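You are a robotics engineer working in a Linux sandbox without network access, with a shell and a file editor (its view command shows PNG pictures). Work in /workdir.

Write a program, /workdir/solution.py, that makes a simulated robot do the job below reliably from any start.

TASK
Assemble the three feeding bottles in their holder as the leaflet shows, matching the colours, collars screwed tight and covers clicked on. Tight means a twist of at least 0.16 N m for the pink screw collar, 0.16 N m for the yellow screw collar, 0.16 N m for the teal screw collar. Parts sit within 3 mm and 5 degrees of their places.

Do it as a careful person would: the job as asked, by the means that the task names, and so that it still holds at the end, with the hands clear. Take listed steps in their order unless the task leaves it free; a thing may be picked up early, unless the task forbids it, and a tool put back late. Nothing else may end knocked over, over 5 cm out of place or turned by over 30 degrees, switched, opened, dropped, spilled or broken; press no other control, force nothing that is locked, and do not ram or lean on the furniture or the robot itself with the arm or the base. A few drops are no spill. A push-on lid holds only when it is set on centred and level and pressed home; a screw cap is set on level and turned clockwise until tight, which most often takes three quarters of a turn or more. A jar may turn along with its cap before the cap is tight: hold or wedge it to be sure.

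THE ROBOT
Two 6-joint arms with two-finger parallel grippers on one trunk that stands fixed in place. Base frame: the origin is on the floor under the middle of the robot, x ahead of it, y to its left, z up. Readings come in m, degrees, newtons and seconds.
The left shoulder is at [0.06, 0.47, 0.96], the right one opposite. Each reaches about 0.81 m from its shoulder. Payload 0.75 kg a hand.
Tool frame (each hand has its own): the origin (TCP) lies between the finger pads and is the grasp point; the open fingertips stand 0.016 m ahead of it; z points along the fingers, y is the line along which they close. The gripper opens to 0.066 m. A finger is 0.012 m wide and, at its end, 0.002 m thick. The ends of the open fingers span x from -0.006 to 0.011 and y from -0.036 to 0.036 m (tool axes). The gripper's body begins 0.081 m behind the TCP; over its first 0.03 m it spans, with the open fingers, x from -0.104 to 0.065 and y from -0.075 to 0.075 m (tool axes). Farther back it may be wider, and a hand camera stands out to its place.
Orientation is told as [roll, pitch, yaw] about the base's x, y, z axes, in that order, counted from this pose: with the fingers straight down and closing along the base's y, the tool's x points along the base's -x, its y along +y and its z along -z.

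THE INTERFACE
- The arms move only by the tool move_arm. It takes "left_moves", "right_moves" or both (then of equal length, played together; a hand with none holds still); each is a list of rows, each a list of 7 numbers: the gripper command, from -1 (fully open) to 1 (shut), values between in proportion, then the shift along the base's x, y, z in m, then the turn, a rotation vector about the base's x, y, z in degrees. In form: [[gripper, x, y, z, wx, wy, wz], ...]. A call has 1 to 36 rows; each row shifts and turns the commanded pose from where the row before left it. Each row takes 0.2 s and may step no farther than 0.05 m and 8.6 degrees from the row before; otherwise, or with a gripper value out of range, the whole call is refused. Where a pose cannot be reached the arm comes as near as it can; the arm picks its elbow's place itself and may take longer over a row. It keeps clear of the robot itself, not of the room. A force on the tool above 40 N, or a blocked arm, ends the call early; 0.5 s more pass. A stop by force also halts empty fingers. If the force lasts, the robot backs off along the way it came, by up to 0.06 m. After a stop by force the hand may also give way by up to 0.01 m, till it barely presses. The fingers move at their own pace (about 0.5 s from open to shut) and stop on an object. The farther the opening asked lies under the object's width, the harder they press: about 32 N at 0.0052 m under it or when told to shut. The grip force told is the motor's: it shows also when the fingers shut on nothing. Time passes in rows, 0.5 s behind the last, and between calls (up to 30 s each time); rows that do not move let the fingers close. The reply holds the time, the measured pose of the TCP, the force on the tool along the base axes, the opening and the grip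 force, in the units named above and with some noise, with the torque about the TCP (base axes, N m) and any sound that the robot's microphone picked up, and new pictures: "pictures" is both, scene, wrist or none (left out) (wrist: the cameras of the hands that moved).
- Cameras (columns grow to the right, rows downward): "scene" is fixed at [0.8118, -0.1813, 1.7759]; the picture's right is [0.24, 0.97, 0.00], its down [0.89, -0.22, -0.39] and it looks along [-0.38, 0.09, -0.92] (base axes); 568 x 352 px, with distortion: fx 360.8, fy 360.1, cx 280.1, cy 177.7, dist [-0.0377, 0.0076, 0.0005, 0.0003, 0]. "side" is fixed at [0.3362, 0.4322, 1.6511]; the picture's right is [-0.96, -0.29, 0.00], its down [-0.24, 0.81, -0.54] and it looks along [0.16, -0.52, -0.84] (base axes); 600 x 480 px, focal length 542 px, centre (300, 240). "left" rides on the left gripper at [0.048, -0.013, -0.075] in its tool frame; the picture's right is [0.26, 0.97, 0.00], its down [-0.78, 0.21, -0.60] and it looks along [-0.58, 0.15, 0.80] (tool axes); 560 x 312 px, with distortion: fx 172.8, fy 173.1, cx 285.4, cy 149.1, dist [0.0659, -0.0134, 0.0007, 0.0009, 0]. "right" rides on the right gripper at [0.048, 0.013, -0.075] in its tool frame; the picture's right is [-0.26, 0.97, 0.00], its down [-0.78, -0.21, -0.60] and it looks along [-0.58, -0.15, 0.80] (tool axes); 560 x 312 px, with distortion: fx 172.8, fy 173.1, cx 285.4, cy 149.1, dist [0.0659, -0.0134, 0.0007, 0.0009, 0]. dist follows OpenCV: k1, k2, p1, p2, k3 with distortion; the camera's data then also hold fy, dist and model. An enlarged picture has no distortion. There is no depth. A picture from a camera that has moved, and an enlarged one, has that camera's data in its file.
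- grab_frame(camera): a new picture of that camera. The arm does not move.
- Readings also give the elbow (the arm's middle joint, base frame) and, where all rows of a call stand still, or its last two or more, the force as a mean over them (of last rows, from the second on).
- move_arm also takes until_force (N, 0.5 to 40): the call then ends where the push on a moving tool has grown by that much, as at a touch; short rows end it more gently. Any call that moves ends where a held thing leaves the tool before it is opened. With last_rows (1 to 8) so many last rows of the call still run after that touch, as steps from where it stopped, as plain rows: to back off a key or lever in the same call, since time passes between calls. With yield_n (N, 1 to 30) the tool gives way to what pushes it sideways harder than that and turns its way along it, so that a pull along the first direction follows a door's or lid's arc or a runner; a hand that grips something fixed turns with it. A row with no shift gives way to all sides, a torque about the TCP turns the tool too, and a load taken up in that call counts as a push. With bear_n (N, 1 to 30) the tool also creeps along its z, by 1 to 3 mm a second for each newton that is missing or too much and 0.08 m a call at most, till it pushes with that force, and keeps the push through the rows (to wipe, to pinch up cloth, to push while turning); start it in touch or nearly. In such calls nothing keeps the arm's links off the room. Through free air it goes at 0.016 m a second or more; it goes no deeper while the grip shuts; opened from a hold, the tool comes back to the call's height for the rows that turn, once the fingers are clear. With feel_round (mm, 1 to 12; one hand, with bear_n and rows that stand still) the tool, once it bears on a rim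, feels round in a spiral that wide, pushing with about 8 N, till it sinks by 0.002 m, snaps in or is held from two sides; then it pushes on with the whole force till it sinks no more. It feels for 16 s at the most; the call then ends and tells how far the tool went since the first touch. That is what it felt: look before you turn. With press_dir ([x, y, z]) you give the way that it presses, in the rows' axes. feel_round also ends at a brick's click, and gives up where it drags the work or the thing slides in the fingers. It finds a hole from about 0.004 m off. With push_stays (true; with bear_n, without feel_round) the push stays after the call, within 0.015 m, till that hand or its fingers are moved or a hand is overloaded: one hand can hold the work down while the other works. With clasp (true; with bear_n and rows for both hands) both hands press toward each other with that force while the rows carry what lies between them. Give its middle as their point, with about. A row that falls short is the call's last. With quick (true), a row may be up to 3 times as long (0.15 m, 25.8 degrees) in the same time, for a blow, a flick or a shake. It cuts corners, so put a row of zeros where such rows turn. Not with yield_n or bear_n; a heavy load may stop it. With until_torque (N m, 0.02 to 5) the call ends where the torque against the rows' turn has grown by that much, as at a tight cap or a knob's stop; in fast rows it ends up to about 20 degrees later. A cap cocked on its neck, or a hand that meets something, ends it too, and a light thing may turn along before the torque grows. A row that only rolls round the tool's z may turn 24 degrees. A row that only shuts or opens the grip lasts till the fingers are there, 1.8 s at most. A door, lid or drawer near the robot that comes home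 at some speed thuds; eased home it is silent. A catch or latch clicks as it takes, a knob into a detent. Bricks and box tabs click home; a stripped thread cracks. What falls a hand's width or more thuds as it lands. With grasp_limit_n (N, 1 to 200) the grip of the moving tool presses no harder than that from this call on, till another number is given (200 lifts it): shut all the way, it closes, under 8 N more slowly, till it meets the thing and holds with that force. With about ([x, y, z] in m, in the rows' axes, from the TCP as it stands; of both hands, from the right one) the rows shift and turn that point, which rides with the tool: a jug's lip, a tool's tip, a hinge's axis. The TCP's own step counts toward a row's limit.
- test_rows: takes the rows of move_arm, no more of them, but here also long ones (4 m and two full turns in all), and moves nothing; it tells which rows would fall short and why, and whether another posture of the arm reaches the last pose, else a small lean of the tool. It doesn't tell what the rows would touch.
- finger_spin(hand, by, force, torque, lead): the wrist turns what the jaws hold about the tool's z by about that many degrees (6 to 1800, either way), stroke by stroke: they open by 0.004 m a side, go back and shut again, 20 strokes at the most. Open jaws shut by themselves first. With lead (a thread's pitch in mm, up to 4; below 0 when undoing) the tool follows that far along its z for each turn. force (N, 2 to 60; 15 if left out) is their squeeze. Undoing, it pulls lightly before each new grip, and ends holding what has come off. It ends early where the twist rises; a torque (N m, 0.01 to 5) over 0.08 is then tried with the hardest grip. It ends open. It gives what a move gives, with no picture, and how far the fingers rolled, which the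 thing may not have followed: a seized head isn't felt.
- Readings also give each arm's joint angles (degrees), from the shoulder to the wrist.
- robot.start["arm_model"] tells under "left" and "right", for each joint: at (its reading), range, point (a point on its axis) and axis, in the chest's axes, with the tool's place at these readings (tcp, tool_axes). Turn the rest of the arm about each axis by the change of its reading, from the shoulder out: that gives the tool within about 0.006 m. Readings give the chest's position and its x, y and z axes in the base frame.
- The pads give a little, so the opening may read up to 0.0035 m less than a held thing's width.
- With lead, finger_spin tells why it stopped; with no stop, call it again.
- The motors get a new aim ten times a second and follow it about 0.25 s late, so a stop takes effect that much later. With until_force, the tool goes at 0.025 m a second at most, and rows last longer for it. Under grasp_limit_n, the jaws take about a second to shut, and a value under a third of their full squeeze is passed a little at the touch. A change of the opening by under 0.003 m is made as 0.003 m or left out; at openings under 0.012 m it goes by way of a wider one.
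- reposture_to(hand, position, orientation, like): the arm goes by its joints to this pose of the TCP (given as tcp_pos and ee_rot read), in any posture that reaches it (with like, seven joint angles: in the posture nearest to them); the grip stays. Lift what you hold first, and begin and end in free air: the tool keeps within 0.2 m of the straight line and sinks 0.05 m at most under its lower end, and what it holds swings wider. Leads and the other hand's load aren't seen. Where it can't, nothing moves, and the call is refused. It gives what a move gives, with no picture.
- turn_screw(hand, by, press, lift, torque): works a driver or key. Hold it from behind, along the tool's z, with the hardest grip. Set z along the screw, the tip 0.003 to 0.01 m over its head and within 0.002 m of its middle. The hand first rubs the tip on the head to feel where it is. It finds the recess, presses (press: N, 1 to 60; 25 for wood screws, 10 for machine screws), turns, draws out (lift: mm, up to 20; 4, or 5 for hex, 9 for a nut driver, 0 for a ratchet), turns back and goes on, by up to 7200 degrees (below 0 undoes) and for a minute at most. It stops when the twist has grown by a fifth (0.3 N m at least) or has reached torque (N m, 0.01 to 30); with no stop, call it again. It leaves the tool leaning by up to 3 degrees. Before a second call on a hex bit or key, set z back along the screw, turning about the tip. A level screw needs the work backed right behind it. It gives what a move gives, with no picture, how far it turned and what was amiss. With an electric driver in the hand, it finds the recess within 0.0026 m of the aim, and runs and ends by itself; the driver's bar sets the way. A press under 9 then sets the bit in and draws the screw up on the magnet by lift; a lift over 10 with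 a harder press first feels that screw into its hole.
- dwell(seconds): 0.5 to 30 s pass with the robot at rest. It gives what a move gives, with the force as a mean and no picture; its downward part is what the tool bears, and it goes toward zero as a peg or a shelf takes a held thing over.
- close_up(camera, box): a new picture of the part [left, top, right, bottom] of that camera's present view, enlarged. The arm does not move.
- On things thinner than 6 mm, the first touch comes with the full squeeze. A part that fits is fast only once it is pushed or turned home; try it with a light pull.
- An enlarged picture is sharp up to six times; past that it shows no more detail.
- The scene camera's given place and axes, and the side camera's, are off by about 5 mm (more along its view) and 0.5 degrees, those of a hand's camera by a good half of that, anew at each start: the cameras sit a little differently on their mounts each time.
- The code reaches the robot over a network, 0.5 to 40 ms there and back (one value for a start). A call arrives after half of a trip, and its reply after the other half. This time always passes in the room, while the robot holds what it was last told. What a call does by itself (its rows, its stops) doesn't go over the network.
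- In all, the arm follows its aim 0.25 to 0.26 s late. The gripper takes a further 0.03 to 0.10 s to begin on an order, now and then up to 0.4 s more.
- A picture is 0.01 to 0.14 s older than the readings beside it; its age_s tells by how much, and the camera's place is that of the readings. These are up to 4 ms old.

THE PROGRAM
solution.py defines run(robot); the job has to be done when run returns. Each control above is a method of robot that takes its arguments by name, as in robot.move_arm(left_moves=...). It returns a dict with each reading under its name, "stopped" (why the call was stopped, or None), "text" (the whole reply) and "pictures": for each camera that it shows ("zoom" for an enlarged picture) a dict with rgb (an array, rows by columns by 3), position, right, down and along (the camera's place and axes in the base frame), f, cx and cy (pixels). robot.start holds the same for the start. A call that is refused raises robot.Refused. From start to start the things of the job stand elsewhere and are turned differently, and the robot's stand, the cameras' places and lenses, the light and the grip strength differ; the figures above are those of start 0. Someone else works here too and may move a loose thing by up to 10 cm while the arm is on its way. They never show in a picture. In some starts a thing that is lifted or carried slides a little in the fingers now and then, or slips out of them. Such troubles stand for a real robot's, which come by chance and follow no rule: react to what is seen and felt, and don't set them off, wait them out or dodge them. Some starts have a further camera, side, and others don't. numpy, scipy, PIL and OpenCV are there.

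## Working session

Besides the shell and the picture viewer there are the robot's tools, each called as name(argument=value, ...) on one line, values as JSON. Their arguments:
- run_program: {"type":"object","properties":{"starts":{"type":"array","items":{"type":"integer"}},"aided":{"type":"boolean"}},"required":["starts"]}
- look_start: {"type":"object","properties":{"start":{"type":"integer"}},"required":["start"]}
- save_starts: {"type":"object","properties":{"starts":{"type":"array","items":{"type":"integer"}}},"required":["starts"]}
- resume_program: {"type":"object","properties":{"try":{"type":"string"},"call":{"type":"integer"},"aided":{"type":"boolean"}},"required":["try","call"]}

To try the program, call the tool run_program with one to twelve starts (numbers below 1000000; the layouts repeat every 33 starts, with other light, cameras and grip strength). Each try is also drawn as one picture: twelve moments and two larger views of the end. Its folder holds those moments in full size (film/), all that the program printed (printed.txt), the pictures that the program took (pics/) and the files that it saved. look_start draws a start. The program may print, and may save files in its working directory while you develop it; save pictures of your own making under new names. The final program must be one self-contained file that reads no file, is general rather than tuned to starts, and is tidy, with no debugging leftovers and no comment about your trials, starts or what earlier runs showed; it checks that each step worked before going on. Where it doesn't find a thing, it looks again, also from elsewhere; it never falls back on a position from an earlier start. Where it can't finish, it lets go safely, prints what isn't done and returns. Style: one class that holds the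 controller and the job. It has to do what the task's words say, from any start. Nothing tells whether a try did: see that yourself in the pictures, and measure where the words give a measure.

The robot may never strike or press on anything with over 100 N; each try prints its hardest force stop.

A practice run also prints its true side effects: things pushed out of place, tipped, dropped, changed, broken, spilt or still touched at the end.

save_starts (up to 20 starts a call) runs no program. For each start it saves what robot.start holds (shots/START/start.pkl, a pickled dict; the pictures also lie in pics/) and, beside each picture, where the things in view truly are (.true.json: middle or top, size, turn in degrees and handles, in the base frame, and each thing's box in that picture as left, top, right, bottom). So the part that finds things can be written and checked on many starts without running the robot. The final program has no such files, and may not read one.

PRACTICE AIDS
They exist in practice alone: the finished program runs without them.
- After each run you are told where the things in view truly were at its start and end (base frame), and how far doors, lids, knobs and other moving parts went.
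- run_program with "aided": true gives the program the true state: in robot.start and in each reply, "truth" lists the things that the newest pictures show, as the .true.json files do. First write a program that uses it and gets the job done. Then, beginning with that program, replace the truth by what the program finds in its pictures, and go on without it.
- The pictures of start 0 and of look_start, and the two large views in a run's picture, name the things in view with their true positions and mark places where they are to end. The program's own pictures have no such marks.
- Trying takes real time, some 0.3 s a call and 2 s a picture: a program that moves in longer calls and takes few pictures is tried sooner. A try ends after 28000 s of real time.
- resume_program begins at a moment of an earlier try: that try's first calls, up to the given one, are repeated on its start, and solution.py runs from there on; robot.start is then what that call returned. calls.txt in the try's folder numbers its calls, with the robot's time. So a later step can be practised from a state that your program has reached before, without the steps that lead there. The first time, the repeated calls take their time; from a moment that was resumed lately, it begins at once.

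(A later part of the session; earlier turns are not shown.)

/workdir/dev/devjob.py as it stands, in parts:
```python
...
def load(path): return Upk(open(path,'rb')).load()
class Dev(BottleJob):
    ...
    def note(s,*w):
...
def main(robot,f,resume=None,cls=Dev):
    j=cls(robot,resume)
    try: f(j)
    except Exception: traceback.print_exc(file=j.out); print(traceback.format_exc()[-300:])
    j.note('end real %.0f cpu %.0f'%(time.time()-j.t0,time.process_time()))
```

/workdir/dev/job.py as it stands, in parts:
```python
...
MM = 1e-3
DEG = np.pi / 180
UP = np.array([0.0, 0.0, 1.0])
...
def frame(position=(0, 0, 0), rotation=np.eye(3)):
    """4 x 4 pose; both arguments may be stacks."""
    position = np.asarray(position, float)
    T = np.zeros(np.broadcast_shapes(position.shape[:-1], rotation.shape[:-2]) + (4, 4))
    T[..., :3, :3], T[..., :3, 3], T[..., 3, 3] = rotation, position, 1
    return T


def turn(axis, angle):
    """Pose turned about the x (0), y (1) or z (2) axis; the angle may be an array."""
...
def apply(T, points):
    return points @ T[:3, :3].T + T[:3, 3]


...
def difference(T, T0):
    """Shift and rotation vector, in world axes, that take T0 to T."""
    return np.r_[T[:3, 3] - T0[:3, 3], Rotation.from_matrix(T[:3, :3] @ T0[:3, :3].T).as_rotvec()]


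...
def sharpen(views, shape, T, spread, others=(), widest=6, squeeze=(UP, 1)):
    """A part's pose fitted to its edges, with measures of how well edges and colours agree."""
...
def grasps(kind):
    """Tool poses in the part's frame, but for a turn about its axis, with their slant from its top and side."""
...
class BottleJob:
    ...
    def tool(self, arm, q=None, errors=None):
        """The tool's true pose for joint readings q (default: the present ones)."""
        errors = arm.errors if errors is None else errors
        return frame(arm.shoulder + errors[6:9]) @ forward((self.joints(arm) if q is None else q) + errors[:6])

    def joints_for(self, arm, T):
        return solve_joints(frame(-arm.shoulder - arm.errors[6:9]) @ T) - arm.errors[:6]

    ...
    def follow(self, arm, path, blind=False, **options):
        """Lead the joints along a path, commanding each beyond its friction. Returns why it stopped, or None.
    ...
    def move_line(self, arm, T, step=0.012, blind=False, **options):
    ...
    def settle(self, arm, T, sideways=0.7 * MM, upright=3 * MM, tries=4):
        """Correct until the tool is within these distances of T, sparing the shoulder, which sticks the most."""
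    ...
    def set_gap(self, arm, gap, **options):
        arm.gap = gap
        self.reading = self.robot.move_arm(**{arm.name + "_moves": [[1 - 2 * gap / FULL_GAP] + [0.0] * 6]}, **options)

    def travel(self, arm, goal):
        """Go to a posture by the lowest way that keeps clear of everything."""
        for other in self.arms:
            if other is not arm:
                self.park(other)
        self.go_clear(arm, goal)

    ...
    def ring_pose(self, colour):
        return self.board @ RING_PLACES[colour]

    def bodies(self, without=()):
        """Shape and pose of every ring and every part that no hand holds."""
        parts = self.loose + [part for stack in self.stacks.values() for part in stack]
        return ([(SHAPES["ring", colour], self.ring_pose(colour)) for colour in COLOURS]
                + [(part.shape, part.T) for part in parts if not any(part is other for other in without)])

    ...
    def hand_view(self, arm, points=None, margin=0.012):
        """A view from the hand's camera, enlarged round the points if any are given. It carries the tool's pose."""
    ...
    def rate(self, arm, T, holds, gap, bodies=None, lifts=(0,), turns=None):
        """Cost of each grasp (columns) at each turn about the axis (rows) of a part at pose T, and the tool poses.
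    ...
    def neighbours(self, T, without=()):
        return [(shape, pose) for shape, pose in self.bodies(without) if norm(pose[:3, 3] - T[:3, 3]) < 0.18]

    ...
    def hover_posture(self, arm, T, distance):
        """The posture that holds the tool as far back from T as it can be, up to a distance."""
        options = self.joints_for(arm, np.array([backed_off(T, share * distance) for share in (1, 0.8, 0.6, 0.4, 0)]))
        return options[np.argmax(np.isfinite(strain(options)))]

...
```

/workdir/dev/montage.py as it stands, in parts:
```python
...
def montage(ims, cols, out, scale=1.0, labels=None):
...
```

```bash
cd /workdir/dev; cat src/70_plan.py src/80_act.py; cat devjob.py; cat lg.sh
```

```text
    # ---- choosing grasps

    def rate(self, arm, T, holds, gap, bodies=None, lifts=(0,), turns=None):
        """Cost of each grasp (columns) at each turn about the axis (rows) of a part at pose T, and the tool poses.

        The tool must also reach the poses lifts higher. Without bodies, only the ground is kept clear of.
        """
        poses = (T @ (self.TURNS if turns is None else turns))[:, None] @ holds
        cost = np.where(poses[..., 2, 2] < 0.05, 0.0, np.inf)
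        if abs(T[2, 2]) < 0.8:
            cost += (poses[..., 2, 1] / 0.3) ** 2
        cost[np.abs(poses[..., 2, 1]) > 0.55] = np.inf
        for lift in lifts:
            usable = np.isfinite(cost)
            cost[usable] += strain(self.joints_for(arm, frame(UP * lift) @ poses[usable])) / len(lifts)
        points = hand_points(gap)
        usable = np.isfinite(cost)
        ground = self.board[2, 3] + ground_height(apply(inverse(self.board), T[:3, 3]), (BOARD,))
        lowest = (poses[usable][:, 2] @ np.c_[points[:, :3], np.ones(len(points))].T).min(1)
        cost[usable] += np.where(lowest > ground - (0 if bodies is None else BOARD_THICKNESS), 0, np.inf)
        usable = np.isfinite(cost)
        if bodies is not None and usable.any():
            chunks = np.array_split(poses[usable], usable.sum() // 150 + 1)
            room = np.concatenate([np.minimum(self.clearance(chunk, points, bodies, 0.012),
                                              self.clearance(backed_off(chunk, 0.025), points, bodies, 0.012))
                                   for chunk in chunks])
            cost[usable] += np.where(room > 0, 2 * (1 - room / 0.012) ** 2, np.inf)
        return cost, poses

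    def seat_pose(self, kind, colour):
        return self.ring_pose(colour) @ frame(UP * SEATS[kind][0] * MM)

    def open_gap(self, kind, margin):
        return min(GRIPS[kind][0][2] * MM + 2 * margin, FULL_GAP)

    def rate_seat(self, arm, kind, colour, holds, extra=()):
        _, clear, _, _, drop = np.array(SEATS[kind]) * MM
        return self.rate(arm, frame(UP * drop) @ self.seat_pose(kind, colour), holds, self.open_gap(kind, 0.005),
                         self.bodies() + list(extra), (0, clear - drop))

    def seat_costs(self, arm, kind, colour, extra=()):
        """For each grasp, the cost of setting the part into its place with it."""
        holds, slant, camera_under = grasps(kind)
        cost = np.full(len(holds), np.inf)
        usable = camera_under & (slant > 17 * DEG) & (slant < 82 * DEG)
        cost[usable] = self.rate_seat(arm, kind, colour, holds[usable], extra)[0].min(0)
        return cost + ((slant - 35 * DEG) / (45 * DEG)) ** 2

    def pick_costs(self, arm, part, T, usable, careful=True):
        """For each of the usable grasps, the cost of taking the part from pose T with it, and the tool's pose."""
        holds = grasps(part.kind)[0]
        cost, poses = np.full(len(holds), np.inf), np.zeros_like(holds)
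        if usable.any():
            bodies = self.bodies([part]) + [(part.shape, T)] if careful else None
            costs, options = self.rate(arm, T, holds[usable], self.open_gap(part.kind, 0.008), bodies, (0, 0.03))
            cost[usable], poses[usable] = costs.min(0), options[costs.argmin(0), np.arange(usable.sum())]
        return cost, poses

    def free_spots(self, part):
        """Places on the mat, between the arms, with room round them."""
        spots = apply(self.board, np.moveaxis(np.mgrid[-0.125:0.0:0.02, -0.3:0.31:0.02, 0:1], 0, -1).reshape(-1, 3))
        room = box_distance(apply(inverse(self.board), spots), *JIG) + 0.01
        for shape, T in self.bodies([part]):
            room = np.minimum(room, norm((spots[:, None] - apply(T, shape.skin[::5]))[..., :2]).min(1))
        chosen = []
        for index in np.argsort(np.abs(spots[:, 1]) * 0.1 - np.minimum(room, 0.075)):
            if room[index] > part.shape.radius + 0.012 and all(norm(spots[index] - spot) > 0.055 for spot in chosen):
                chosen.append(spots[index])
        return chosen[:7]

    def stances(self, part, lying):
        """Ways to set a part down on the mat: its pose at rest, its pose as it is let go, and a cost."""
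        kind, shape, result = part.kind, part.shape, []
        lie = next(tilt for tilt, _, _ in RESTS[kind] if tilt > 60)
        for spot in self.free_spots(part):
            if lying:
                for heading in np.arange(0, 360, 20) * DEG:
                    T = resting_pose(shape, spot, heading, [lie], self.board)
                    T = frame((spot - apply(T, shape.middle)) * [1, 1, 0]) @ T
                    result.append((T, T, 1.0))
            elif kind != "tube":
                T = frame(spot)
                result.append((T, T, 0.0))
                for lean in {"teat": (15, 30), "collar": (15, 30), "cover": (12,)}.get(kind, ()):
                    result += [(T, resting_pose(shape, spot, heading, [lean], self.board), lean / 12)
                               for heading in np.arange(0, 360, 45) * DEG]
        return result

    def rate_stance(self, arm, part, T, holds, careful):
        """Costs and tool poses for setting the part down at pose T."""
        bodies = self.bodies([part]) if careful else None
        cost, poses = self.rate(arm, T, holds, self.open_gap(part.kind, 0.005), bodies, (0, 0.03))
        if careful:
            skin = apply(T, part.shape.skin[::3])
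            local = apply(inverse(self.board), skin)
            room = min([shape_distance(shape, apply(inverse(pose), skin)).min() for shape, pose in bodies]
                       + [box_distance(local, *JIG).min(), -box_distance(local * [1, 1, 0], 0, BOARD[1] + UP).max() + 0.008])
            cost += np.inf if room < 0.008 else 0
        return cost, poses

    def best_stance(self, part, offers, finishes):
        """The best way to set the part down so that some arm can then take it to its place.

        offers: (arm, grasps, their costs so far); finishes: (arm, cost of seating with each grasp).
        Returns (cost, arm, index of the grasp, tool pose at letting go, pose at rest), or None.
        """
        def onward(T, careful):
            key = (T.tobytes(), careful)
            if key not in known:
                known[key] = min((self.pick_costs(arm, part, T, np.isfinite(cost), careful)[0] + cost).min()
                                 for arm, cost in finishes)
            return known[key]

        def judge(stance, arm, holds, before, careful):
            rest, release, cost = stance
            cost += min(onward(rest, careful), 30)
            costs, poses = self.rate_stance(arm, part, release, holds, careful)
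            best = np.unravel_index(np.argmin(costs + before), costs.shape)
            return cost + (costs + before)[best], arm, best[1], poses[best], rest

        known, best = {}, None
        for lying in (False, True):
            rough = [(judge(stance, *offer, False)[0], stance, offer)
                     for stance in self.stances(part, lying) for offer in offers]
            for cost, stance, offer in sorted(rough, key=lambda option: option[0])[:14]:
                if cost < (best[0] if best else np.inf):
                    option = judge(stance, *offer, True)
                    if option[0] < (best[0] if best else np.inf):
                        best = option
            if best and best[0] < 8:
                break
        return best

    def plan_pick(self, part, colour, arms=None, direct_only=False):
        """How to take a part that is meant for a ring: arm, tool pose, cost, and whether it can go there directly."""
        holds = grasps(part.kind)[0]
        finishes = [(arm, self.seat_costs(arm, part.kind, colour)) for arm in self.arms]
        plans = []
        for arm, finish in finishes:
            if arms is None or any(arm is other for other in arms):
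                cost, poses = self.pick_costs(arm, part, part.T, np.isfinite(finish))
                best = np.argmin(cost + finish)
                plans.append(Record(arm=arm, pose=poses[best], cost=(cost + finish)[best], direct=True))
        if min(plan.cost for plan in plans) > 4.5 and not direct_only:
            offers, pick_poses = [], {}
            for plan in plans:
                cost, poses = self.pick_costs(plan.arm, part, part.T, np.ones(len(holds), bool))
                usable = cost < min(cost.min() + 4, np.inf)
                if usable.any():
                    offers.append((plan.arm, holds[usable], cost[usable]))
                    pick_poses[plan.arm.name] = poses[usable]
            stance = self.best_stance(part, offers, finishes) if offers else None
            if stance:
                cost, arm, index = stance[:3]
                plans.append(Record(arm=arm, pose=pick_poses[arm.name][index], cost=cost + 3, direct=False,
                                    rest=stance[4]))
        best = min(plans, key=lambda plan: plan.cost)
        return best if np.isfinite(best.cost) else None

    # ---- seeing single parts

    def neighbours(self, T, without=()):
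        return [(shape, pose) for shape, pose in self.bodies(without) if norm(pose[:3, 3] - T[:3, 3]) < 0.18]

    def locate(self, arm, part, radius):
        """Look for a loose part within a distance of where it was last seen. Returns whether it is there."""
        view = self.hand_view(arm, apply(part.T, part.shape.skin), radius + 0.008)
        others = self.neighbours(part.T, [part])
        finds = [sharpen([view], part.shape, part.T, rest_spread(part.T), others, 6 if radius else 2.5)]
        if radius:
            finds += fit_part([view], part.kind, part.shape, apply(part.T, part.shape.anchor), radius, self.board, others)
        best = max(finds, key=lambda find: find.score)
        self.note("locate", part.kind, view, [(part.shape, best.T)], part.T, best.share, best.support)
        if best.quality < 0.2:
            return False
        part.T = respun(best.T, part.T)
        return True

    def holds(self, arm):
        """Whether the fingers are apart by about the width of the part that they should hold."""
        return -9 < self.finger_gap(arm) / MM - GRIPS[arm.held.kind][0][2] < 7

    def inspect(self, arm, view, others=()):
        """Measure how the held part sits in the fingers. Returns whether it is to be seen there."""
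        part, T = arm.held, view.tool @ inverse(arm.grasp)
        pads = view.tool @ frame(UP * 0.008)

        def fitted(start, squash):
            find = sharpen([view], part.shape, start, [0.004] * 3 + [0.15] * 3, others, 4, (pads[:3, 1], squash))
            find.squash = squash
            return find

        best = fitted(T, arm.squash)
        for swings, slides in (((-5, 5), (0,)), ((-12, 0, 12), (-5, 5)), ((-30, -20, 20, 30), (0,))):
            if best.support < (0.8 if len(slides) > 1 or len(swings) > 2 else 0.92):
                starts = [frame(UP * slide * MM) @ pads @ turn(1, swing * DEG) @ inverse(pads) @ T
                          for swing in swings for slide in slides]
                best = max([best] + [fitted(start, arm.squash) for start in starts], key=lambda find: find.support)
        if part.kind == "teat":
            best = max((fitted(best.T, squash) for squash in arm.squash + np.array([0, -0.02, 0.02, -0.05, 0.05])),
                       key=lambda find: find.support)
        self.note("inspect", part.kind, view, [(part.shape, best.T)], T, best.squash, best.support)
        if best.support < 0.45:
            return False
        arm.grasp, arm.squash = inverse(respun(best.T, T)) @ view.tool, best.squash
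        return True

    def stack_members(self, colour):
        return [(part.shape, SEATS[part.kind][0] * MM) for part in self.stacks[colour]]

    def sight_stack(self, view, colour, foot, others):
        """Where the foot of a bottle, or its empty ring, is in a view."""
        members = self.stack_members(colour) or [(SHAPES["ring", colour], 0)]
        top = UP * max(height + shape.height for shape, height in members)
        fit = align([view], stack_edges(members, others), foot, top, [0.003] * 3 + [0.01] * 3,
                    search_widths([view], apply(foot, top), 4), 0.25 * MM)
        self.note("stack", colour, view, [(shape, fit.T @ frame(UP * height)) for shape, height in members], foot,
                  fit.count, fit.support)
        return respun(fit.T, foot) if fit.support > 0.3 else foot

    # ---- taking and setting down

    def hover_posture(self, arm, T, distance):
        """The posture that holds the tool as far back from T as it can be, up to a distance."""
        options = self.joints_for(arm, np.array([backed_off(T, share * distance) for share in (1, 0.8, 0.6, 0.4, 0)]))
        return options[np.argmax(np.isfinite(strain(options)))]

    def pick(self, part, colour):
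        """Take a loose part that is meant for a ring. Returns the plan that it was taken by, or None."""
        plan = self.plan_pick(part, colour)
        for _ in range(4):
            if plan is None:
                raise RuntimeError(f"there is no way to take hold of a {part.kind}")
            arm, expected = plan.arm, part.T
            self.note("plan", arm.name, plan.cost, plan.direct)
            arm.gap = self.open_gap(part.kind, 0.008)
            self.travel(arm, self.hover_posture(arm, plan.pose, 0.065))
            if not self.locate(arm, part, 0.012):
                return None
            change = difference(part.T @ frame(part.shape.anchor), expected @ frame(part.shape.anchor))
            if norm(change[:3]) < 0.004 and norm(change[3:]) < 5 * DEG:
                break
            plan = self.plan_pick(part, colour)
        else:
            return None
        hold = inverse(expected) @ plan.pose
        self.move_line(arm, backed_off(part.T @ hold, 0.025))
        if not self.locate(arm, part, 0):
            return None
        self.move_line(arm, part.T @ hold, 0.008)
        self.settle(arm, part.T @ hold, 1.5 * MM, 2 * MM, 2)
        self.set_gap(arm, 0, grasp_limit_n=GRIP_FORCES[part.kind])
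        self.note("gripped", self.finger_gap(arm) / MM, self.reading[arm.name + "_gripper_force"], difference(self.tool(arm), part.T @ hold)[:3] / MM)
        self.loose = [other for other in self.loose if other is not part]
        arm.held, arm.grasp, arm.squash = part, inverse(part.T) @ self.tool(arm), 0.93 if part.kind == "teat" else 1
        if self.holds(arm):
            self.set_gap(arm, 0)
            self.move_line(arm, frame(UP * 0.03) @ self.tool(arm), 0.008)
        if not self.holds(arm) or not self.inspect(arm, self.hand_view(arm, apply(self.held_pose(arm), part.shape.skin))):
            raise RuntimeError("lost")
        return plan

    def held_pose(self, arm):
        return self.tool(arm) @ inverse(arm.grasp)

    def let_go(self, arm, kind):
        """Open the fingers and draw back."""
        self.set_gap(arm, self.open_gap(kind, 0.005))
        arm.held = None
        self.move_line(arm, self.tool(arm, self.hover_posture(arm, self.tool(arm), 0.04)), 0.01)

    def set_aside(self, arm, colour):
        """Put the held part down on the mat, so that it can be taken in a better way."""
        part = arm.held
        finishes = [(other, self.seat_costs(other, part.kind, colour)) for other in self.arms]
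        stance = self.best_stance(part, [(arm, arm.grasp[None], np.zeros(1))], finishes)
        if stance is None:
            raise RuntimeError(f"there is no room to set down a {part.kind}")
        pose, rest = stance[3:]
        self.note("aside", stance[0], rest[:3, 3], rest[:3, 2])
        self.travel(arm, self.joints_for(arm, frame(UP * 0.03) @ pose))
        self.move_line(arm, frame(UP * 0.008) @ pose, 0.008)
        self.move_line(arm, pose, 0.004)
        self.settle(arm, pose, 3 * MM, 1.5 * MM)
        part.T = rest
        self.loose.append(part)
        self.let_go(arm, part.kind)

    def sight(self, arm, colour, foot):
        """Measure, in one picture, the held part in the fingers and the stack under it. Returns the stack's foot."""
        part, T = arm.held, self.held_pose(arm)
        lower = apply(foot, circle(0.028, {"bottle": 0.012, "tube": 0.07}.get(part.kind, 0.09), 12))
        view = self.hand_view(arm, np.vstack([apply(T, part.shape.skin), lower]), 0.006)
        if not self.holds(arm) or not self.inspect(arm, view, self.neighbours(T)):
            raise RuntimeError("lost")
        return self.sight_stack(view, colour, foot, [(part.shape, self.held_pose(arm))])

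    def seat(self, arm, colour):
        """Bring the held part to its place in a ring's stack. Returns whether it could be let go there."""
        part, foot = arm.held, self.ring_pose(colour)
        height, clear, line_up, entered, drop = np.array(SEATS[part.kind]) * MM
        cost = self.rate_seat(arm, part.kind, colour, arm.grasp[None])[0][:, 0]
        self.note("seat cost", cost.min())
        if not np.isfinite(cost.min()):
            return False
        spin = self.TURNS[np.argmin(cost)]

        def pose(above):
            return frame(apply(foot, UP * height) + UP * above, self.board[:3, :3]) @ spin @ arm.grasp

        def offset(above):
            return difference(self.held_pose(arm), pose(above) @ inverse(arm.grasp)) / np.repeat([MM, DEG], 3)

        self.travel(arm, self.joints_for(arm, pose(clear)))
        foot = self.sight(arm, colour, foot)
        for _ in range(6):
            self.move_line(arm, pose(line_up), 0.006)
            foot = self.sight(arm, colour, foot)
            self.settle(arm, pose(line_up), {"bottle": 1.5, "tube": 2, "collar": 1}.get(part.kind, 0.6) * MM)
            self.note("lined", offset(line_up))
            self.note("mark", "lined " + part.kind, Record(arm=arm.name, colour=colour, foot=foot, spin=spin))
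            self.move_line(arm, pose(entered), 0.003)
            foot = self.sight(arm, colour, foot)
            self.note("down", offset(entered), self.reading[arm.name + "_ft_force"])
            if offset(entered)[2] < 4:
                break
            self.relax(arm)
        else:
            self.move_line(arm, pose(clear), 0.006)
            return False
        if drop < entered:
            self.move_line(arm, frame(UP * (drop - entered)) @ self.tool(arm), 0.004)
        if self.bears(arm):
            self.relax(arm)
        part.T = self.seat_pose(part.kind, colour)
        self.let_go(arm, part.kind)
        view = self.hand_view(arm, apply(part.T, part.shape.skin))
        foot = self.sight_stack(view, colour, foot, [(part.shape, part.T)])
        self.stacks[colour].append(part)
        find = max((sharpen([view], part.shape, foot @ frame(UP * (height + above)), [0.002] * 2 + [0.004] + [0.1] * 3,
                            self.neighbours(foot, [part]), 4) for above in (0, 0.004, 0.008)), key=lambda find: find.support)
        self.note("seated", part.kind, view, [(part.shape, find.T)], foot @ frame(UP * height), find.share, find.support)
        return True

    # ---- the job

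    def fit(self, kind, colour):
        """Get one part into its place."""
        for _ in range(6):
            options = [part for part in self.loose if part.kind == kind and part.colour in (None, colour)]
            plan = None
            if options:
                part = options[0]
                plan = self.pick(part, colour)
            if plan is None:
                self.survey()
            elif plan.direct and self.seat(plan.arm, colour):
                return
            else:
                self.set_aside(plan.arm, colour)
        raise RuntimeError(f"the {kind} of the {colour} bottle does not get into its place")

    def work(self):
        if self.board is None:
            for arm in self.arms:
                self.park(arm)
            self.find_board()
            self.survey()
            for arm in self.arms:
                self.calibrate(arm)
            self.note("mark", "calibrated")
        for index, kind in enumerate(STEPS):
            for colour in COLOURS:
                if len(self.stacks[colour]) == index:
                    self.fit(kind, colour)
                    self.note("mark", f"{kind} {colour}")
import os
os.environ.setdefault('OMP_NUM_THREADS','1'); os.environ.setdefault('OPENBLAS_NUM_THREADS','1')
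import pickle, time, traceback, glob, shutil
from job import *
cv2.setNumThreads(1)
np.set_printoptions(precision=3,suppress=True,linewidth=200)
class Proxy:
    def __init__(s,robot): s.r=robot; s.start=robot.start; s.n=0; s.Refused=robot.Refused; s.truth=robot.start.get('truth'); s.log=open('calls.log','w',buffering=1)
    def __getattr__(s,name):
        f=getattr(s.r,name)
        def call(**k):
            s.n+=1; r=f(**k)
            if r.get('truth'): s.truth=r['truth']
            if 'time_s' in r and 'left_tcp_pos' in r:
                h='left' if 'left_moves' in k or k.get('hand')=='left' else 'right'
                rows=np.array(k.get(h+'_moves',[[0]*7]))
                print(s.n,name,h[0],len(rows),'g%.2f'%rows[-1,0],(rows.sum(0)[1:]*[1e3,1e3,1e3,1,1,1]).round(1),{a:b for a,b in k.items() if 'moves' not in a},'t',r['time_s'],(np.array(r[h+'_tcp_pos'])*1e3).round(1),r[h+'_ee_rot'],'F',np.round(r[h+'_ft_force'],1),'M',np.round(r[h+'_moment'],2),'gap %.1f'%(r[h+'_finger_gap']*1e3),'%.1f'%r[h+'_gripper_force'],r['stopped'] or '',extra(r['text']),file=s.log)
            return r
        return call
def extra(text):
    return ' | '.join(l for l in text.split('\n') if l.strip() and not l.startswith(('left_','right_','time_s','chest')))
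def overlay(view,bodies):
    im=np.ascontiguousarray(np.clip(view.rgb[:,:,::-1],0,255).astype(np.uint8))
    for shape,T in bodies:
        E=shape_edges(shape,apply(inverse(T),view.T[:3,3]),.002)
        E=unblocked(E,T,apply(inverse(T),view.T[:3,3]),[b for b in bodies if b[0] is not shape])
        for uv in np.clip(project(view,apply(T,E[:,:3])),-2000,4000): cv2.circle(im,tuple(np.int32(uv*16).tolist()),12,(0,0,255),-1,cv2.LINE_AA,4)
    return im
def name_of(shape): return next(k for k,v in SHAPES.items() if v is shape)
def fmt(w):
    if isinstance(w,np.ndarray): return str(w.round(3 if np.abs(w).max()<1 else 1))
    if isinstance(w,float): return '%.3f'%w
    return str(w)
class Pk(pickle.Pickler):
    def persistent_id(s,o):
        if isinstance(o,Record) and hasattr(o,'stencils'): return name_of(o)
class Upk(pickle.Unpickler):
    def persistent_load(s,k): return SHAPES[k]
def load(path): return Upk(open(path,'rb')).load()
class Dev(BottleJob):
    def __init__(s,robot,resume=None):
        s.out=open('log.txt','w',buffering=1); os.makedirs('v',exist_ok=True); os.makedirs('ck',exist_ok=True); s.t0=time.time()
        p=Proxy(robot)
        if resume:
            s.__dict__.update(load(resume)); s.robot=p; s.reading=dict(s.reading,**robot.start); p.n=int(os.path.basename(resume).split('_')[0])
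        else: super().__init__(p)
    def true_offset(s):
        return np.zeros(3)
    def note(s,*w):
        head='%4d %5.0f '%(s.robot.n,s.reading['time_s'])
        if w[0]=='mark':
            s.mark=w[2] if len(w)>2 else None
            with open('ck/%d_%s.pkl'%(s.robot.n,w[1].replace(' ','_')),'wb') as f: Pk(f).dump({k:v for k,v in s.__dict__.items() if k not in('robot','out','t0')})
            print(head,'=====',w[1],'real %.0f cpu %.0f'%(time.time()-s.t0,time.process_time()),file=s.out); return
        if len(w)>2 and isinstance(w[2],Record) and hasattr(w[2],'rgb'):
            view,bodies,prior=w[2:5]; base='v/%04d_%s_%s'%(s.robot.n,w[0],w[1])
            cv2.imwrite(base+'.jpg',overlay(view,bodies))
            pic=dict(view.picture); pic['rgb']=cv2.imencode('.png',pic['rgb'])[1]
            arm=min(s.arms,key=lambda a:norm(s.tool(a)[:3,3]-view.tool[:3,3]))
            with open(base+'.pkl','wb') as f: Pk(f).dump(dict(picture=pic,T=view.T,tool=view.tool,gain=arm.gain,arm=arm.name,squash=arm.squash,gap=s.finger_gap(arm),bodies=bodies,prior=prior,board=s.board,all=s.bodies(),truth=s.robot.truth))
            shape,T=bodies[0]; a=frame(shape.anchor if w[0]!='stack' else UP*.1*(name_of(shape)[0]!='ring'))
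            d=difference(respun(T,prior)@a,prior@a)/np.repeat([MM,DEG],3); more=''
            if w[0]=='inspect':
                G=inverse(view.tool)@T; more='in hand %s axis %s'%((apply(G,UP*GRIPS[w[1]][0][0]*MM)*1e3).round(1),G[:3,2].round(3))
            else: more='at %s tilt %.1f'%((apply(inverse(s.board)@T,shape.anchor*(w[0]=='locate'))*1e3).round(1),np.degrees(np.arccos(T[2,2])))
            print(head,w[0],w[1],'d',d.round(1),*['%.2f'%x for x in w[5:]],more,file=s.out); return
        print(head,*map(fmt,w),file=s.out)
    def survey(s):
        views=super().survey()
        for k,v in enumerate(views): cv2.imwrite('v/%04d_survey%d.jpg'%(s.robot.n,k),overlay(v,[(p.shape,p.T) for p in s.loose]))
        with open('v/%04d_survey.pkl'%s.robot.n,'wb') as f: Pk(f).dump(dict(views=[Record(**dict(vars(v),rgb=v.rgb.clip(0,255).astype(np.uint8),code=None,seen=v.seen.astype(np.float16))) for v in views],board=s.board,leaflet=s.leaflet,wanted=s.still_wanted(),truth=s.robot.start.get('truth')))
        s.note('survey',len(s.loose),'of',len(s.still_wanted()),' '.join('%s%s:t%.0f/q%.2f'%((p.colour or '')[:1],p.kind[:3],np.degrees(np.arccos(p.T[2,2])),p.quality) for p in s.loose))
        return views
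def main(robot,f,resume=None,cls=Dev):
    j=cls(robot,resume)
    try: f(j)
    except Exception: traceback.print_exc(file=j.out); print(traceback.format_exc()[-300:])
    j.note('end real %.0f cpu %.0f'%(time.time()-j.t0,time.process_time()))
#!/bin/bash
# lg.sh run from to [pattern-to-drop]
awk -v a=$2 -v b=$3 '$1+0>=a && $1+0<=b' /workdir/runs/$1/log.txt | grep -v "${4:-XXXX}" | sed 's/  */ /g; s/\[ /[/g; s/ \]/]/g' | cut -c1-${5:-130}
```

```bash
cd /workdir; ls runs/012_start49 runs/012_start49/ck; ls runs/012_start49/film; dev/lg.sh 012_start49 310 372; tail -5 runs/012_start49/calls.txt; sed -n 1,3p runs/012_start49/calls.log
```

```text
runs/012_start49:
calls.log
calls.txt
ck
film
film.png
log.txt
pics
printed.txt
solution.py
v

runs/012_start49/ck:
105_bottle_teal.pkl
121_lined_tube.pkl
126_tube_pink.pkl
157_lined_tube.pkl
162_tube_yellow.pkl
176_lined_tube.pkl
181_tube_teal.pkl
201_lined_teat.pkl
208_lined_teat.pkl
213_teat_pink.pkl
263_lined_teat.pkl
268_teat_yellow.pkl
288_lined_teat.pkl
297_lined_teat.pkl
303_lined_teat.pkl
308_teat_teal.pkl
324_lined_collar.pkl
329_collar_pink.pkl
345_lined_collar.pkl
350_collar_yellow.pkl
364_lined_collar.pkl
369_collar_teal.pkl
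388_lined_cover.pkl
394_lined_cover.pkl
399_cover_pink.pkl
415_lined_cover.pkl
420_cover_yellow.pkl
436_lined_cover.pkl
43_calibrated.pkl
441_cover_teal.pkl
57_lined_bottle.pkl
63_bottle_pink.pkl
77_lined_bottle.pkl
83_bottle_yellow.pkl
98_lined_bottle.pkl
00_0s.png
01_39s.png
02_65s.png
03_96s.png
04_122s.png
05_153s.png
06_197s.png
07_248s.png
08_311s.png
09_389s.png
10_482s.png
11_576s.png
 310 433 locate collar d [-0.7 0.5 1.4 0.3 0.2 0.] 0.84 0.98 at [-46.9 -249.3 13.3] tilt 0.0
 312 435 locate collar d [-0.4 -0. -0.6 -0.2 0.1 0.] 0.86 0.99 at [-47.3 -249.3 12.7] tilt 0.2
 315 438 gripped 47.200 15.100 [1.5 2. -0.2]
 318 440 inspect collar d [2.6 1.9 0.9 -0. -0.4 0.] 1.00 0.94 in hand [-0.6 -1. 9.] axis [-0.575 -0. -0.818]
 318 440 seat cost 0.774
 320 446 inspect collar d [0.2 0.1 -0.1 0. -0.1 0.] 1.00 0.96 in hand [-0.7 -1. 9.2] axis [-0.574 0. -0.819]
 320 446 stack pink d [-1. 0. 0.7 0. 0.2 -0.] 201.00 0.71 at [23.7 80. 9.7] tilt 0.2
 322 447 inspect collar d [0.1 0.1 -0.1 0. -0.1 -0.] 1.00 0.94 in hand [-0.7 -1.1 9.3] axis [-0.574 0.001 -0.819]
 322 447 stack pink d [-1.3 -0.6 0.5 -0.1 0.1 0.] 219.00 0.68 at [22.2 79.3 10.2] tilt 0.2
 324 449 lined [0. 0.3 1.1 0.1 -0.2 -0.2]
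 324 449 ===== lined collar real 810 cpu 44
 326 451 inspect collar d [0.3 0.4 1.4 0.1 -0.5 -0.] 1.00 0.98 in hand [-1.9 -1.1 8.4] axis [-0.569 0.007 -0.823]
 326 451 stack pink d [-1.3 -1.4 -1.7 -0. -0. 0.] 92.00 0.73 at [21. 77.8 8.5] tilt 0.2
 326 451 down [0.9 0.5 2.1 0.4 -1. 0.2] [2.9, 2.6, 6.4]
 329 454 stack pink d [1.2 0.2 0.5 -0. -0.1 0.] 114.00 0.70 at [22.3 78. 9.] tilt 0.2
 329 454 seated collar d [0. 0.1 8.7 -0. 0.2 -0.] 0.71 0.96 at [22.5 78.2 112.1] tilt 0.4
 329 454 ===== collar pink real 832 cpu 44
 329 454 plan right 0.191 True
 331 457 locate collar d [-1.2 0. 1.1 -0.1 0.2 0.] 0.82 0.95 at [23.9 -168.3 12.8] tilt 0.0
 333 459 locate collar d [-0.3 -0.4 -0.5 -0.3 0.1 0.] 0.83 0.96 at [23.7 -168.8 12.4] tilt 0.3
 335 462 gripped 46.800 14.800 [2.5 1.7 -0.6]
 338 464 inspect collar d [3.6 1.6 0.8 0.2 -0.2 -0.] 1.00 0.92 in hand [-0.6 -1. 8.8] axis [-0.422 -0.008 -0.907]
 338 464 seat cost 0.002
 340 468 inspect collar d [0.3 0.2 -0.2 -0. -0.2 0.] 1.00 0.92 in hand [-0.8 -1.1 9.2] axis [-0.421 -0.005 -0.907]
 340 468 stack yellow d [-1.5 -1.5 1.1 -0.4 0. -0.] 280.00 0.82 at [23.5 -2.1 10.1] tilt 0.4
 342 470 inspect collar d [-0.1 -0. -0. -0. 0.1 0.] 1.00 0.96 in hand [-0.7 -1.1 9.1] axis [-0.422 -0.007 -0.907]
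 342 470 stack yellow d [-0.5 -0.3 0. -0. -0. 0.] 305.00 0.82 at [23. -2.4 10.1] tilt 0.4
 345 472 lined [0.7 -0.6 1.3 0.2 -0. -0.3]
 345 472 ===== lined collar real 877 cpu 45
 347 474 inspect collar d [0. 0. 0.1 -0.4 0.1 -0.] 1.00 0.97 in hand [-0.8 -1.1 9.1] axis [-0.428 -0.005 -0.904]
 347 474 stack yellow d [-0.7 0.3 -1.3 0.1 -0. 0.] 132.00 0.84 at [22.3 -1.9 8.8] tilt 0.2
 347 474 down [1.8 0.8 1.2 0.1 -0.2 -0.1] [1.2, 1.8, 6.0]
 350 477 stack yellow d [0.2 0.3 1.2 0. -0. 0.] 146.00 0.73 at [22.5 -1.6 10.1] tilt 0.2
 350 477 seated collar d [0.6 0.4 7.6 0.2 -0. 0.] 0.56 0.94 at [23.1 -0.8 112.1] tilt 0.0
 350 477 ===== collar yellow real 898 cpu 45
 350 477 plan right 0.070 True
 352 480 locate collar d [-1.2 -0.5 1. 0. 0.6 0.] 0.86 0.96 at [-101.4 62.9 12.4] tilt 0.2
 354 482 locate collar d [-0.2 0.2 -0.5 -0.3 -0.1 0.] 0.84 0.95 at [-101.6 63.1 11.9] tilt 0.2
 356 484 gripped 46.800 15.000 [0.6 1.6 0.3]
 359 487 inspect collar d [1.6 1.5 1.1 0.2 -0.2 -0.] 1.00 0.94 in hand [-0.3 -1. 9.3] axis [-0.426 -0. -0.905]
 359 487 seat cost 0.000
 361 491 inspect collar d [0.3 0.2 -0.2 0. -0.1 0.] 1.00 0.97 in hand [-0.5 -1. 9.6] axis [-0.425 0.001 -0.905]
 361 491 stack teal d [-0.1 0.3 1.5 -0. 0.1 0.] 232.00 0.74 at [24.8 -79.7 10.5] tilt 0.1
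 363 493 inspect collar d [-0.2 -0.1 0.1 -0.1 0.1 0.] 1.00 0.96 in hand [-0.3 -1. 9.5] axis [-0.428 0. -0.904]
 363 493 stack teal d [-0.5 -0.5 0. -0.2 -0. 0.] 239.00 0.74 at [24.4 -80.7 10.5] tilt 0.2
 364 494 lined [0.085 -0.292 -0.162 0.242 -0.09 0.221]
 364 494 ===== lined collar real 931 cpu 46
 366 496 inspect collar d [0.1 -0. -0.1 1.6 -1.2 0.] 1.00 0.96 in hand [-0.3 -1.1 9.5] axis [-0.396 -0.004 -0.918]
 366 496 stack teal d [-1. -1.3 -1.9 0. -0.1 0.] 131.00 0.86 at [23.5 -82. 8.7] tilt 0.2
 366 496 down [1.5 0.4 2.7 1.7 -1.5 0.1] [1.9, 0.3, 2.0]
 369 498 stack teal d [0.1 -0.3 1.8 0.1 0.1 -0.] 151.00 0.79 at [23.5 -82.1 10.5] tilt 0.2
 369 498 seated collar d [0.5 0.2 7.5 -0.1 0.2 -0.] 0.54 0.93 at [24. -81.7 112.4] tilt 0.3
 369 498 ===== collar teal real 947 cpu 46
 369 498 plan right 0.291 True
 371 502 locate cover d [-1.3 0. 1.7 1.9 -0.6 0.] 0.67 0.84 at [109.1 -245.8 25.5] tilt 1.7
437 573.2 s move_arm
438 573.2 s close_up
439 574.3 s move_arm
440 575.6 s move_arm
441 575.6 s close_up
1 move_arm l 18 g-1.00 [-126.8  475.6   23.8    2.5   -6.7   45.3] {} t 4.2 [ 202.1  610.  1033.2] [-0.7, -7.5, 44.9] F [2.7 2.  3. ] M [-0.12  0.08  0.03] gap 66.1 0.1  left joints allow a turn about the tool's z of: [170.0, -170.0]
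2 move_arm r 17 g-1.00 [-118.1 -456.2  -30.5   -2.3   -6.5  -45.3] {} t 8.1 [ 201.7 -611.8 1032.4] [1.0, -7.4, -44.7] F [ 2.9 -3.   2.8] M [0.09 0.08 0.  ] gap 66.1 0.0  right joints allow a turn about the tool's z of: [170.0, -170.0]
15 move_arm l 17 g-1.00 [ 140.4 -406.8  -51.5   -0.3    7.7  -88.5] {} t 32.0 [337.9 207.  979.1] [-0.1, 1.2, -43.4] F [-3.9  3.9 -0.7] M [ 0.04  0.09 -0.02] gap 66.1 0.0  left joints allow a turn about the tool's z of: [170.0, -170.0]
```

```bash
cd /workdir; ls runs/012_start49/v | sed -n '/036[0-9]/p'; cat dev/montage.py; python - <<'E'
import cv2,glob
fs=sorted(glob.glob('/workdir/runs/012_start49/v/036[3-9]*.jpg'))
print(fs)
E
```

```text
0361_inspect_collar.jpg
0361_inspect_collar.pkl
0361_stack_teal.jpg
0361_stack_teal.pkl
0363_inspect_collar.jpg
0363_inspect_collar.pkl
0363_stack_teal.jpg
0363_stack_teal.pkl
0366_inspect_collar.jpg
0366_inspect_collar.pkl
0366_stack_teal.jpg
0366_stack_teal.pkl
0369_seated_collar.jpg
0369_seated_collar.pkl
0369_stack_teal.jpg
0369_stack_teal.pkl
import sys, cv2, numpy as np
def montage(ims, cols, out, scale=1.0, labels=None):
    ims=[cv2.imread(i) if isinstance(i,str) else i for i in ims]
    ims=[cv2.resize(i,None,fx=scale,fy=scale,interpolation=cv2.INTER_CUBIC if scale>1 else cv2.INTER_AREA) for i in ims]
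    h=max(i.shape[0] for i in ims); w=max(i.shape[1] for i in ims)
    rows=(len(ims)+cols-1)//cols
    M=np.zeros((rows*h,cols*w,3),np.uint8)
    for k,i in enumerate(ims):
        r,c=divmod(k,cols); M[r*h:r*h+i.shape[0],c*w:c*w+i.shape[1]]=i
        if labels: cv2.putText(M,str(labels[k]),(c*w+3,r*h+14),0,0.5,(0,255,255),1)
    cv2.imwrite(out,M)
['/workdir/runs/012_start49/v/0363_inspect_collar.jpg', '/workdir/runs/012_start49/v/0363_stack_teal.jpg', '/workdir/runs/012_start49/v/0366_inspect_collar.jpg', '/workdir/runs/012_start49/v/0366_stack_teal.jpg', '/workdir/runs/012_start49/v/0369_seated_collar.jpg', '/workdir/runs/012_start49/v/0369_stack_teal.jpg']
```

View /workdir/runs/012_start49/film/10_482s.png

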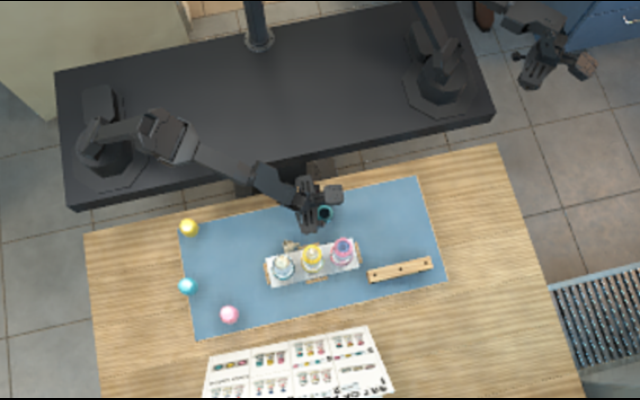

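```bash
cd /workdir/dev; python - <<'E'
from montage import montage
b='/workdir/runs/012_start49/v/'
montage([b+'0363_stack_teal.jpg',b+'0366_inspect_collar.jpg',b+'0369_seated_collar.jpg',b+'0350_seated_collar.jpg'],2,'v/m.png')
E
awk '$1>=362 && $1<=370' ../runs/012_start49/calls.log | cut -c1-260
```

```text
362 move_arm r 8 g1.00 [ -3.   -4.  -44.2   0.7   1.1   0.4] {} t 493.0 [455.4 -76.9 900.9] [-0.9, -23.7, 43.8] F [1.5 0.9 2.8] M [-0.16  0.08 -0.02] gap 46.8 14.9  right joints allow a turn about the tool's z of: [170.0, -170.0]
364 move_arm r 1 g1.00 [ 1.7  0.3 -0.   0.2 -0.5  0.4] {} t 493.8 [456.9 -76.7 900.3] [-0.9, -24.2, 44.4] F [0.2 1.4 2.6] M [-0.15  0.1  -0.03] gap 46.8 15.5  right joints allow a turn about the tool's z of: [170.0, -170.0]
365 move_arm r 7 g1.00 [ -1.4   1.1 -21.   -0.3   0.1  -0. ] {} t 495.7 [456.8 -77.3 880.3] [-1.1, -24.3, 44.5] F [1.9 0.3 2. ] M [-0.1   0.11 -0.01] gap 47.0 14.9  right joints allow a turn about the tool's z of: [170.0, -170.0]
367 move_arm r 1 g-0.73 [0. 0. 0. 0. 0. 0.] {} t 496.7 [456.6 -78.1 878. ] [-1.3, -24.2, 44.6] F [0.7 1.  2.3] M [-0.07  0.12  0.  ] gap 56.9 0.0  right joints allow a turn about the tool's z of: [170.0, -170.0]
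368 move_arm r 4 g-0.73 [-3.3 -4.2 63.3  1.8 -1.9 -0.2] {} t 498.0 [451.3 -83.8 916.3] [-1.4, -24.3, 44.6] F [ 1.2  0.2 -2.4] M [ 0.1  -0.05  0.01] gap 56.9 0.1  right joints allow a turn about the tool's z of: [170.0, -170.0]
370 move_arm r 16 g-0.86 [  79.1 -180.  -106.6   16.     0.7   29.9] {} t 502.0 [ 531.6 -259.9  836. ] [4.8, -39.0, 72.7] F [1.9 1.1 2.2] M [0.   0.07 0.12] gap 61.7 0.0  right joints allow a turn about the tool's z of: [270.0, -70.0]
```

View /workdir/dev/v/m.png

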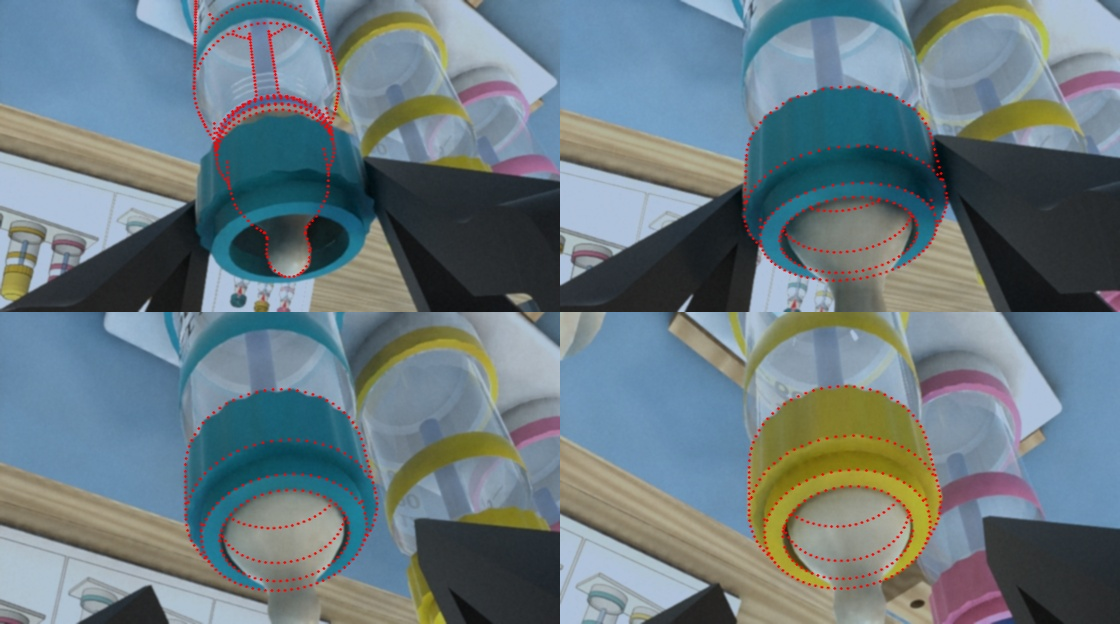

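```bash
cd /workdir
python - <<'E'
import json,glob
f=sorted(glob.glob('/workdir/shots/16/pics/*scene.true.json'))[0]
d=json.load(open(f)); 
print(type(d), list(d)[:5] if isinstance(d,dict) else '')
L=d if isinstance(d,list) else d.get('things')
for t in L[:4]: print(t)
E
cat > solution.py <<'E'
import sys; sys.path.insert(0,'/workdir/dev')
from devjob import *
def truth(j,tag):
    j.robot.grab_frame(camera='scene')
    for t in j.robot.truth:
        if 'teal' in t['name'] and 'cover' not in t['name']: j.note(tag,{k:v for k,v in t.items() if k not in('box','size')})
def exp(j):
    arm=j.arms[1]; colour='teal'
    T=j.ring_pose(colour)@frame([-.001,-.0015,.1015])
    holds,slant,under=grasps('collar')
    part=j.stacks[colour][-1]; part.T=T
    cost,poses=j.rate(arm,T,holds[under],.060,j.bodies())
    for k in range(3,16): j.note('slant',slant[under][k]/DEG,''.join('.' if not np.isfinite(c) else str(min(int(c),9)) for c in np.roll(cost[:,k],24)))
    k=7; ok=np.flatnonzero(np.roll(cost[:,k],24)<2.5); a0,a1=(ok[-1]-24)*7.5*DEG,(ok[0]-24)*7.5*DEG
    hold=holds[under][k]
    def pose(a,T): return T@turn(2,a)@hold
    truth(j,'before')
    arm.gap=.060
    j.travel(arm,j.hover_posture(arm,pose(a0,T),.04))
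    for s in range(7):
        j.move_line(arm,pose(a0,T),.008)
        v=j.hand_view(arm,apply(T,part.shape.skin))
        f=sharpen([v],part.shape,T,[.003]*3+[.03]*3,j.neighbours(T,[part]),4)
        j.note('seated','collar',v,[(part.shape,f.T)],T,f.share,f.support)
        T=frame(f.T[:3,3],T[:3,:3])
        j.settle(arm,pose(a0,T),1*MM,2*MM,2)
        j.set_gap(arm,0,grasp_limit_n=25)
        n=int((a0-a1)/(15*DEG))
        for i in range(n):
            A=np.linspace(a0-i*15*DEG,a0-(i+1)*15*DEG,4)[1:]
            path=j.joints_for(arm,np.array([frame(UP*(a-a0)/(2*np.pi)*.004)@pose(a,T) for a in A]))
            j.follow(arm,path,blind=i>0)
            j.note('turn',s,(A[-1]-a0)/DEG,difference(j.tool(arm),pose(A[-1],T))/np.repeat([MM,DEG],3),j.reading['right_ft_force'],j.reading['right_moment'])
        truth(j,'stroke')
        j.set_gap(arm,.060)
        j.follow(arm,j.joints_for(arm,np.array([pose(a,T) for a in np.linspace(A[-1],a0,14)])))
def run(robot): main(robot,exp,'/workdir/runs/012_start49/ck/369_collar_teal.pkl')
E
```

```text
<class 'dict'> ['time_s', 'things']
{'name': 'pink feeding bottle', 'centre': [0.331, -0.045, 0.805], 'size': [0.05, 0.05, 0.106], 'yaw': 28.0, 'tilt': 0, 'foot_top_z': [0.752, 0.858], 'box': [252, 167, 269, 188]}
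{'name': 'blue vent tube', 'centre': [0.326, 0.182, 0.764], 'size': [0.037, 0.037, 0.087], 'yaw': -131.0, 'tilt': 79, 'foot_top_z': [0.734, 0.794], 'box': [336, 169, 346, 179]}
{'name': 'silicone teat', 'centre': [0.543, -0.155, 0.773], 'size': [0.037, 0.037, 0.043], 'yaw': -111.0, 'tilt': 0, 'foot_top_z': [0.752, 0.795], 'box': [215, 239, 227, 251]}
{'name': 'yellow feeding bottle', 'centre': [0.29, 0.254, 0.805], 'size': [0.05, 0.05, 0.106], 'yaw': -173.0, 'tilt': 0, 'foot_top_z': [0.752, 0.858], 'box': [349, 159, 369, 181]}
```

resume_program(try="012_start49", call=369, aided=true)

```text
start 49: the program ran to its end; ended at 663 s after 133 calls; force stops 0; side effects: none; picture: runs/013_start49/film.png
truly, at the start (base frame, m): pink feeding bottle middle [0.331, -0.045, 0.805], turned 28.0 degrees; blue vent tube middle [0.326, 0.182, 0.764], turned -131.0 degrees; silicone teat middle [0.543, -0.155, 0.773], turned -111.0 degrees; yellow feeding bottle middle [0.29, 0.254, 0.805], turned -173.0 degrees; blue vent tube middle [0.481, 0.246, 0.764], turned 176.0 degrees; silicone teat middle [0.299, -0.181, 0.773], turned 100.0 degrees; teal feeding bottle middle [0.423, 0.331, 0.805], turned 83.0 degrees; blue vent tube middle [0.425, 0.173, 0.764], turned 180.0 degrees; silicone teat middle [0.563, -0.342, 0.773], turned 24.0 degrees; pink screw collar middle [0.389, -0.244, 0.763], turned -159.0 degrees; pink teat cover middle [0.545, -0.24, 0.776], turned -90.0 degrees; yellow screw collar middle [0.46, -0.163, 0.763], turned -90.0 degrees; yellow teat cover middle [0.29, -0.304, 0.776], turned 74.0 degrees; teal screw collar middle [0.335, 0.068, 0.763], turned 67.0 degrees; teal teat cover middle [0.448, -0.333, 0.776], turned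 -176.0 degrees; bottle work board middle [0.435, 0.005, 0.767], turned -90.0 degrees
truly, at the end (base frame, m): pink feeding bottle middle [0.459, 0.084, 0.814], turned 44.0 degrees; blue vent tube middle [0.459, 0.004, 0.834], turned 109.0 degrees; silicone teat middle [0.459, 0.004, 0.891], turned -96.0 degrees; yellow feeding bottle middle [0.46, 0.004, 0.814], turned 99.0 degrees; blue vent tube middle [0.46, -0.077, 0.834], turned 20.0 degrees; silicone teat middle [0.46, -0.077, 0.891], turned -77.0 degrees; teal feeding bottle middle [0.46, -0.076, 0.814], turned -38.0 degrees; blue vent tube middle [0.459, 0.083, 0.834], turned 6.0 degrees; silicone teat middle [0.402, -0.038, 0.763], turned 55.0 degrees; pink screw collar middle [0.459, 0.084, 0.874], turned 171.0 degrees; pink teat cover middle [0.545, -0.24, 0.776], turned -90.0 degrees; yellow screw collar middle [0.46, 0.004, 0.874], turned -112.0 degrees; yellow teat cover middle [0.29, -0.304, 0.776], turned 74.0 degrees; teal screw collar middle [0.46, -0.076, 0.87], turned -44.0 degrees; teal teat cover middle [0.448, -0.333, 0.776], turned -176.0 degrees; bottle holder middle [0.459, 0.004, 0.768], turned -90.0 degrees
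```

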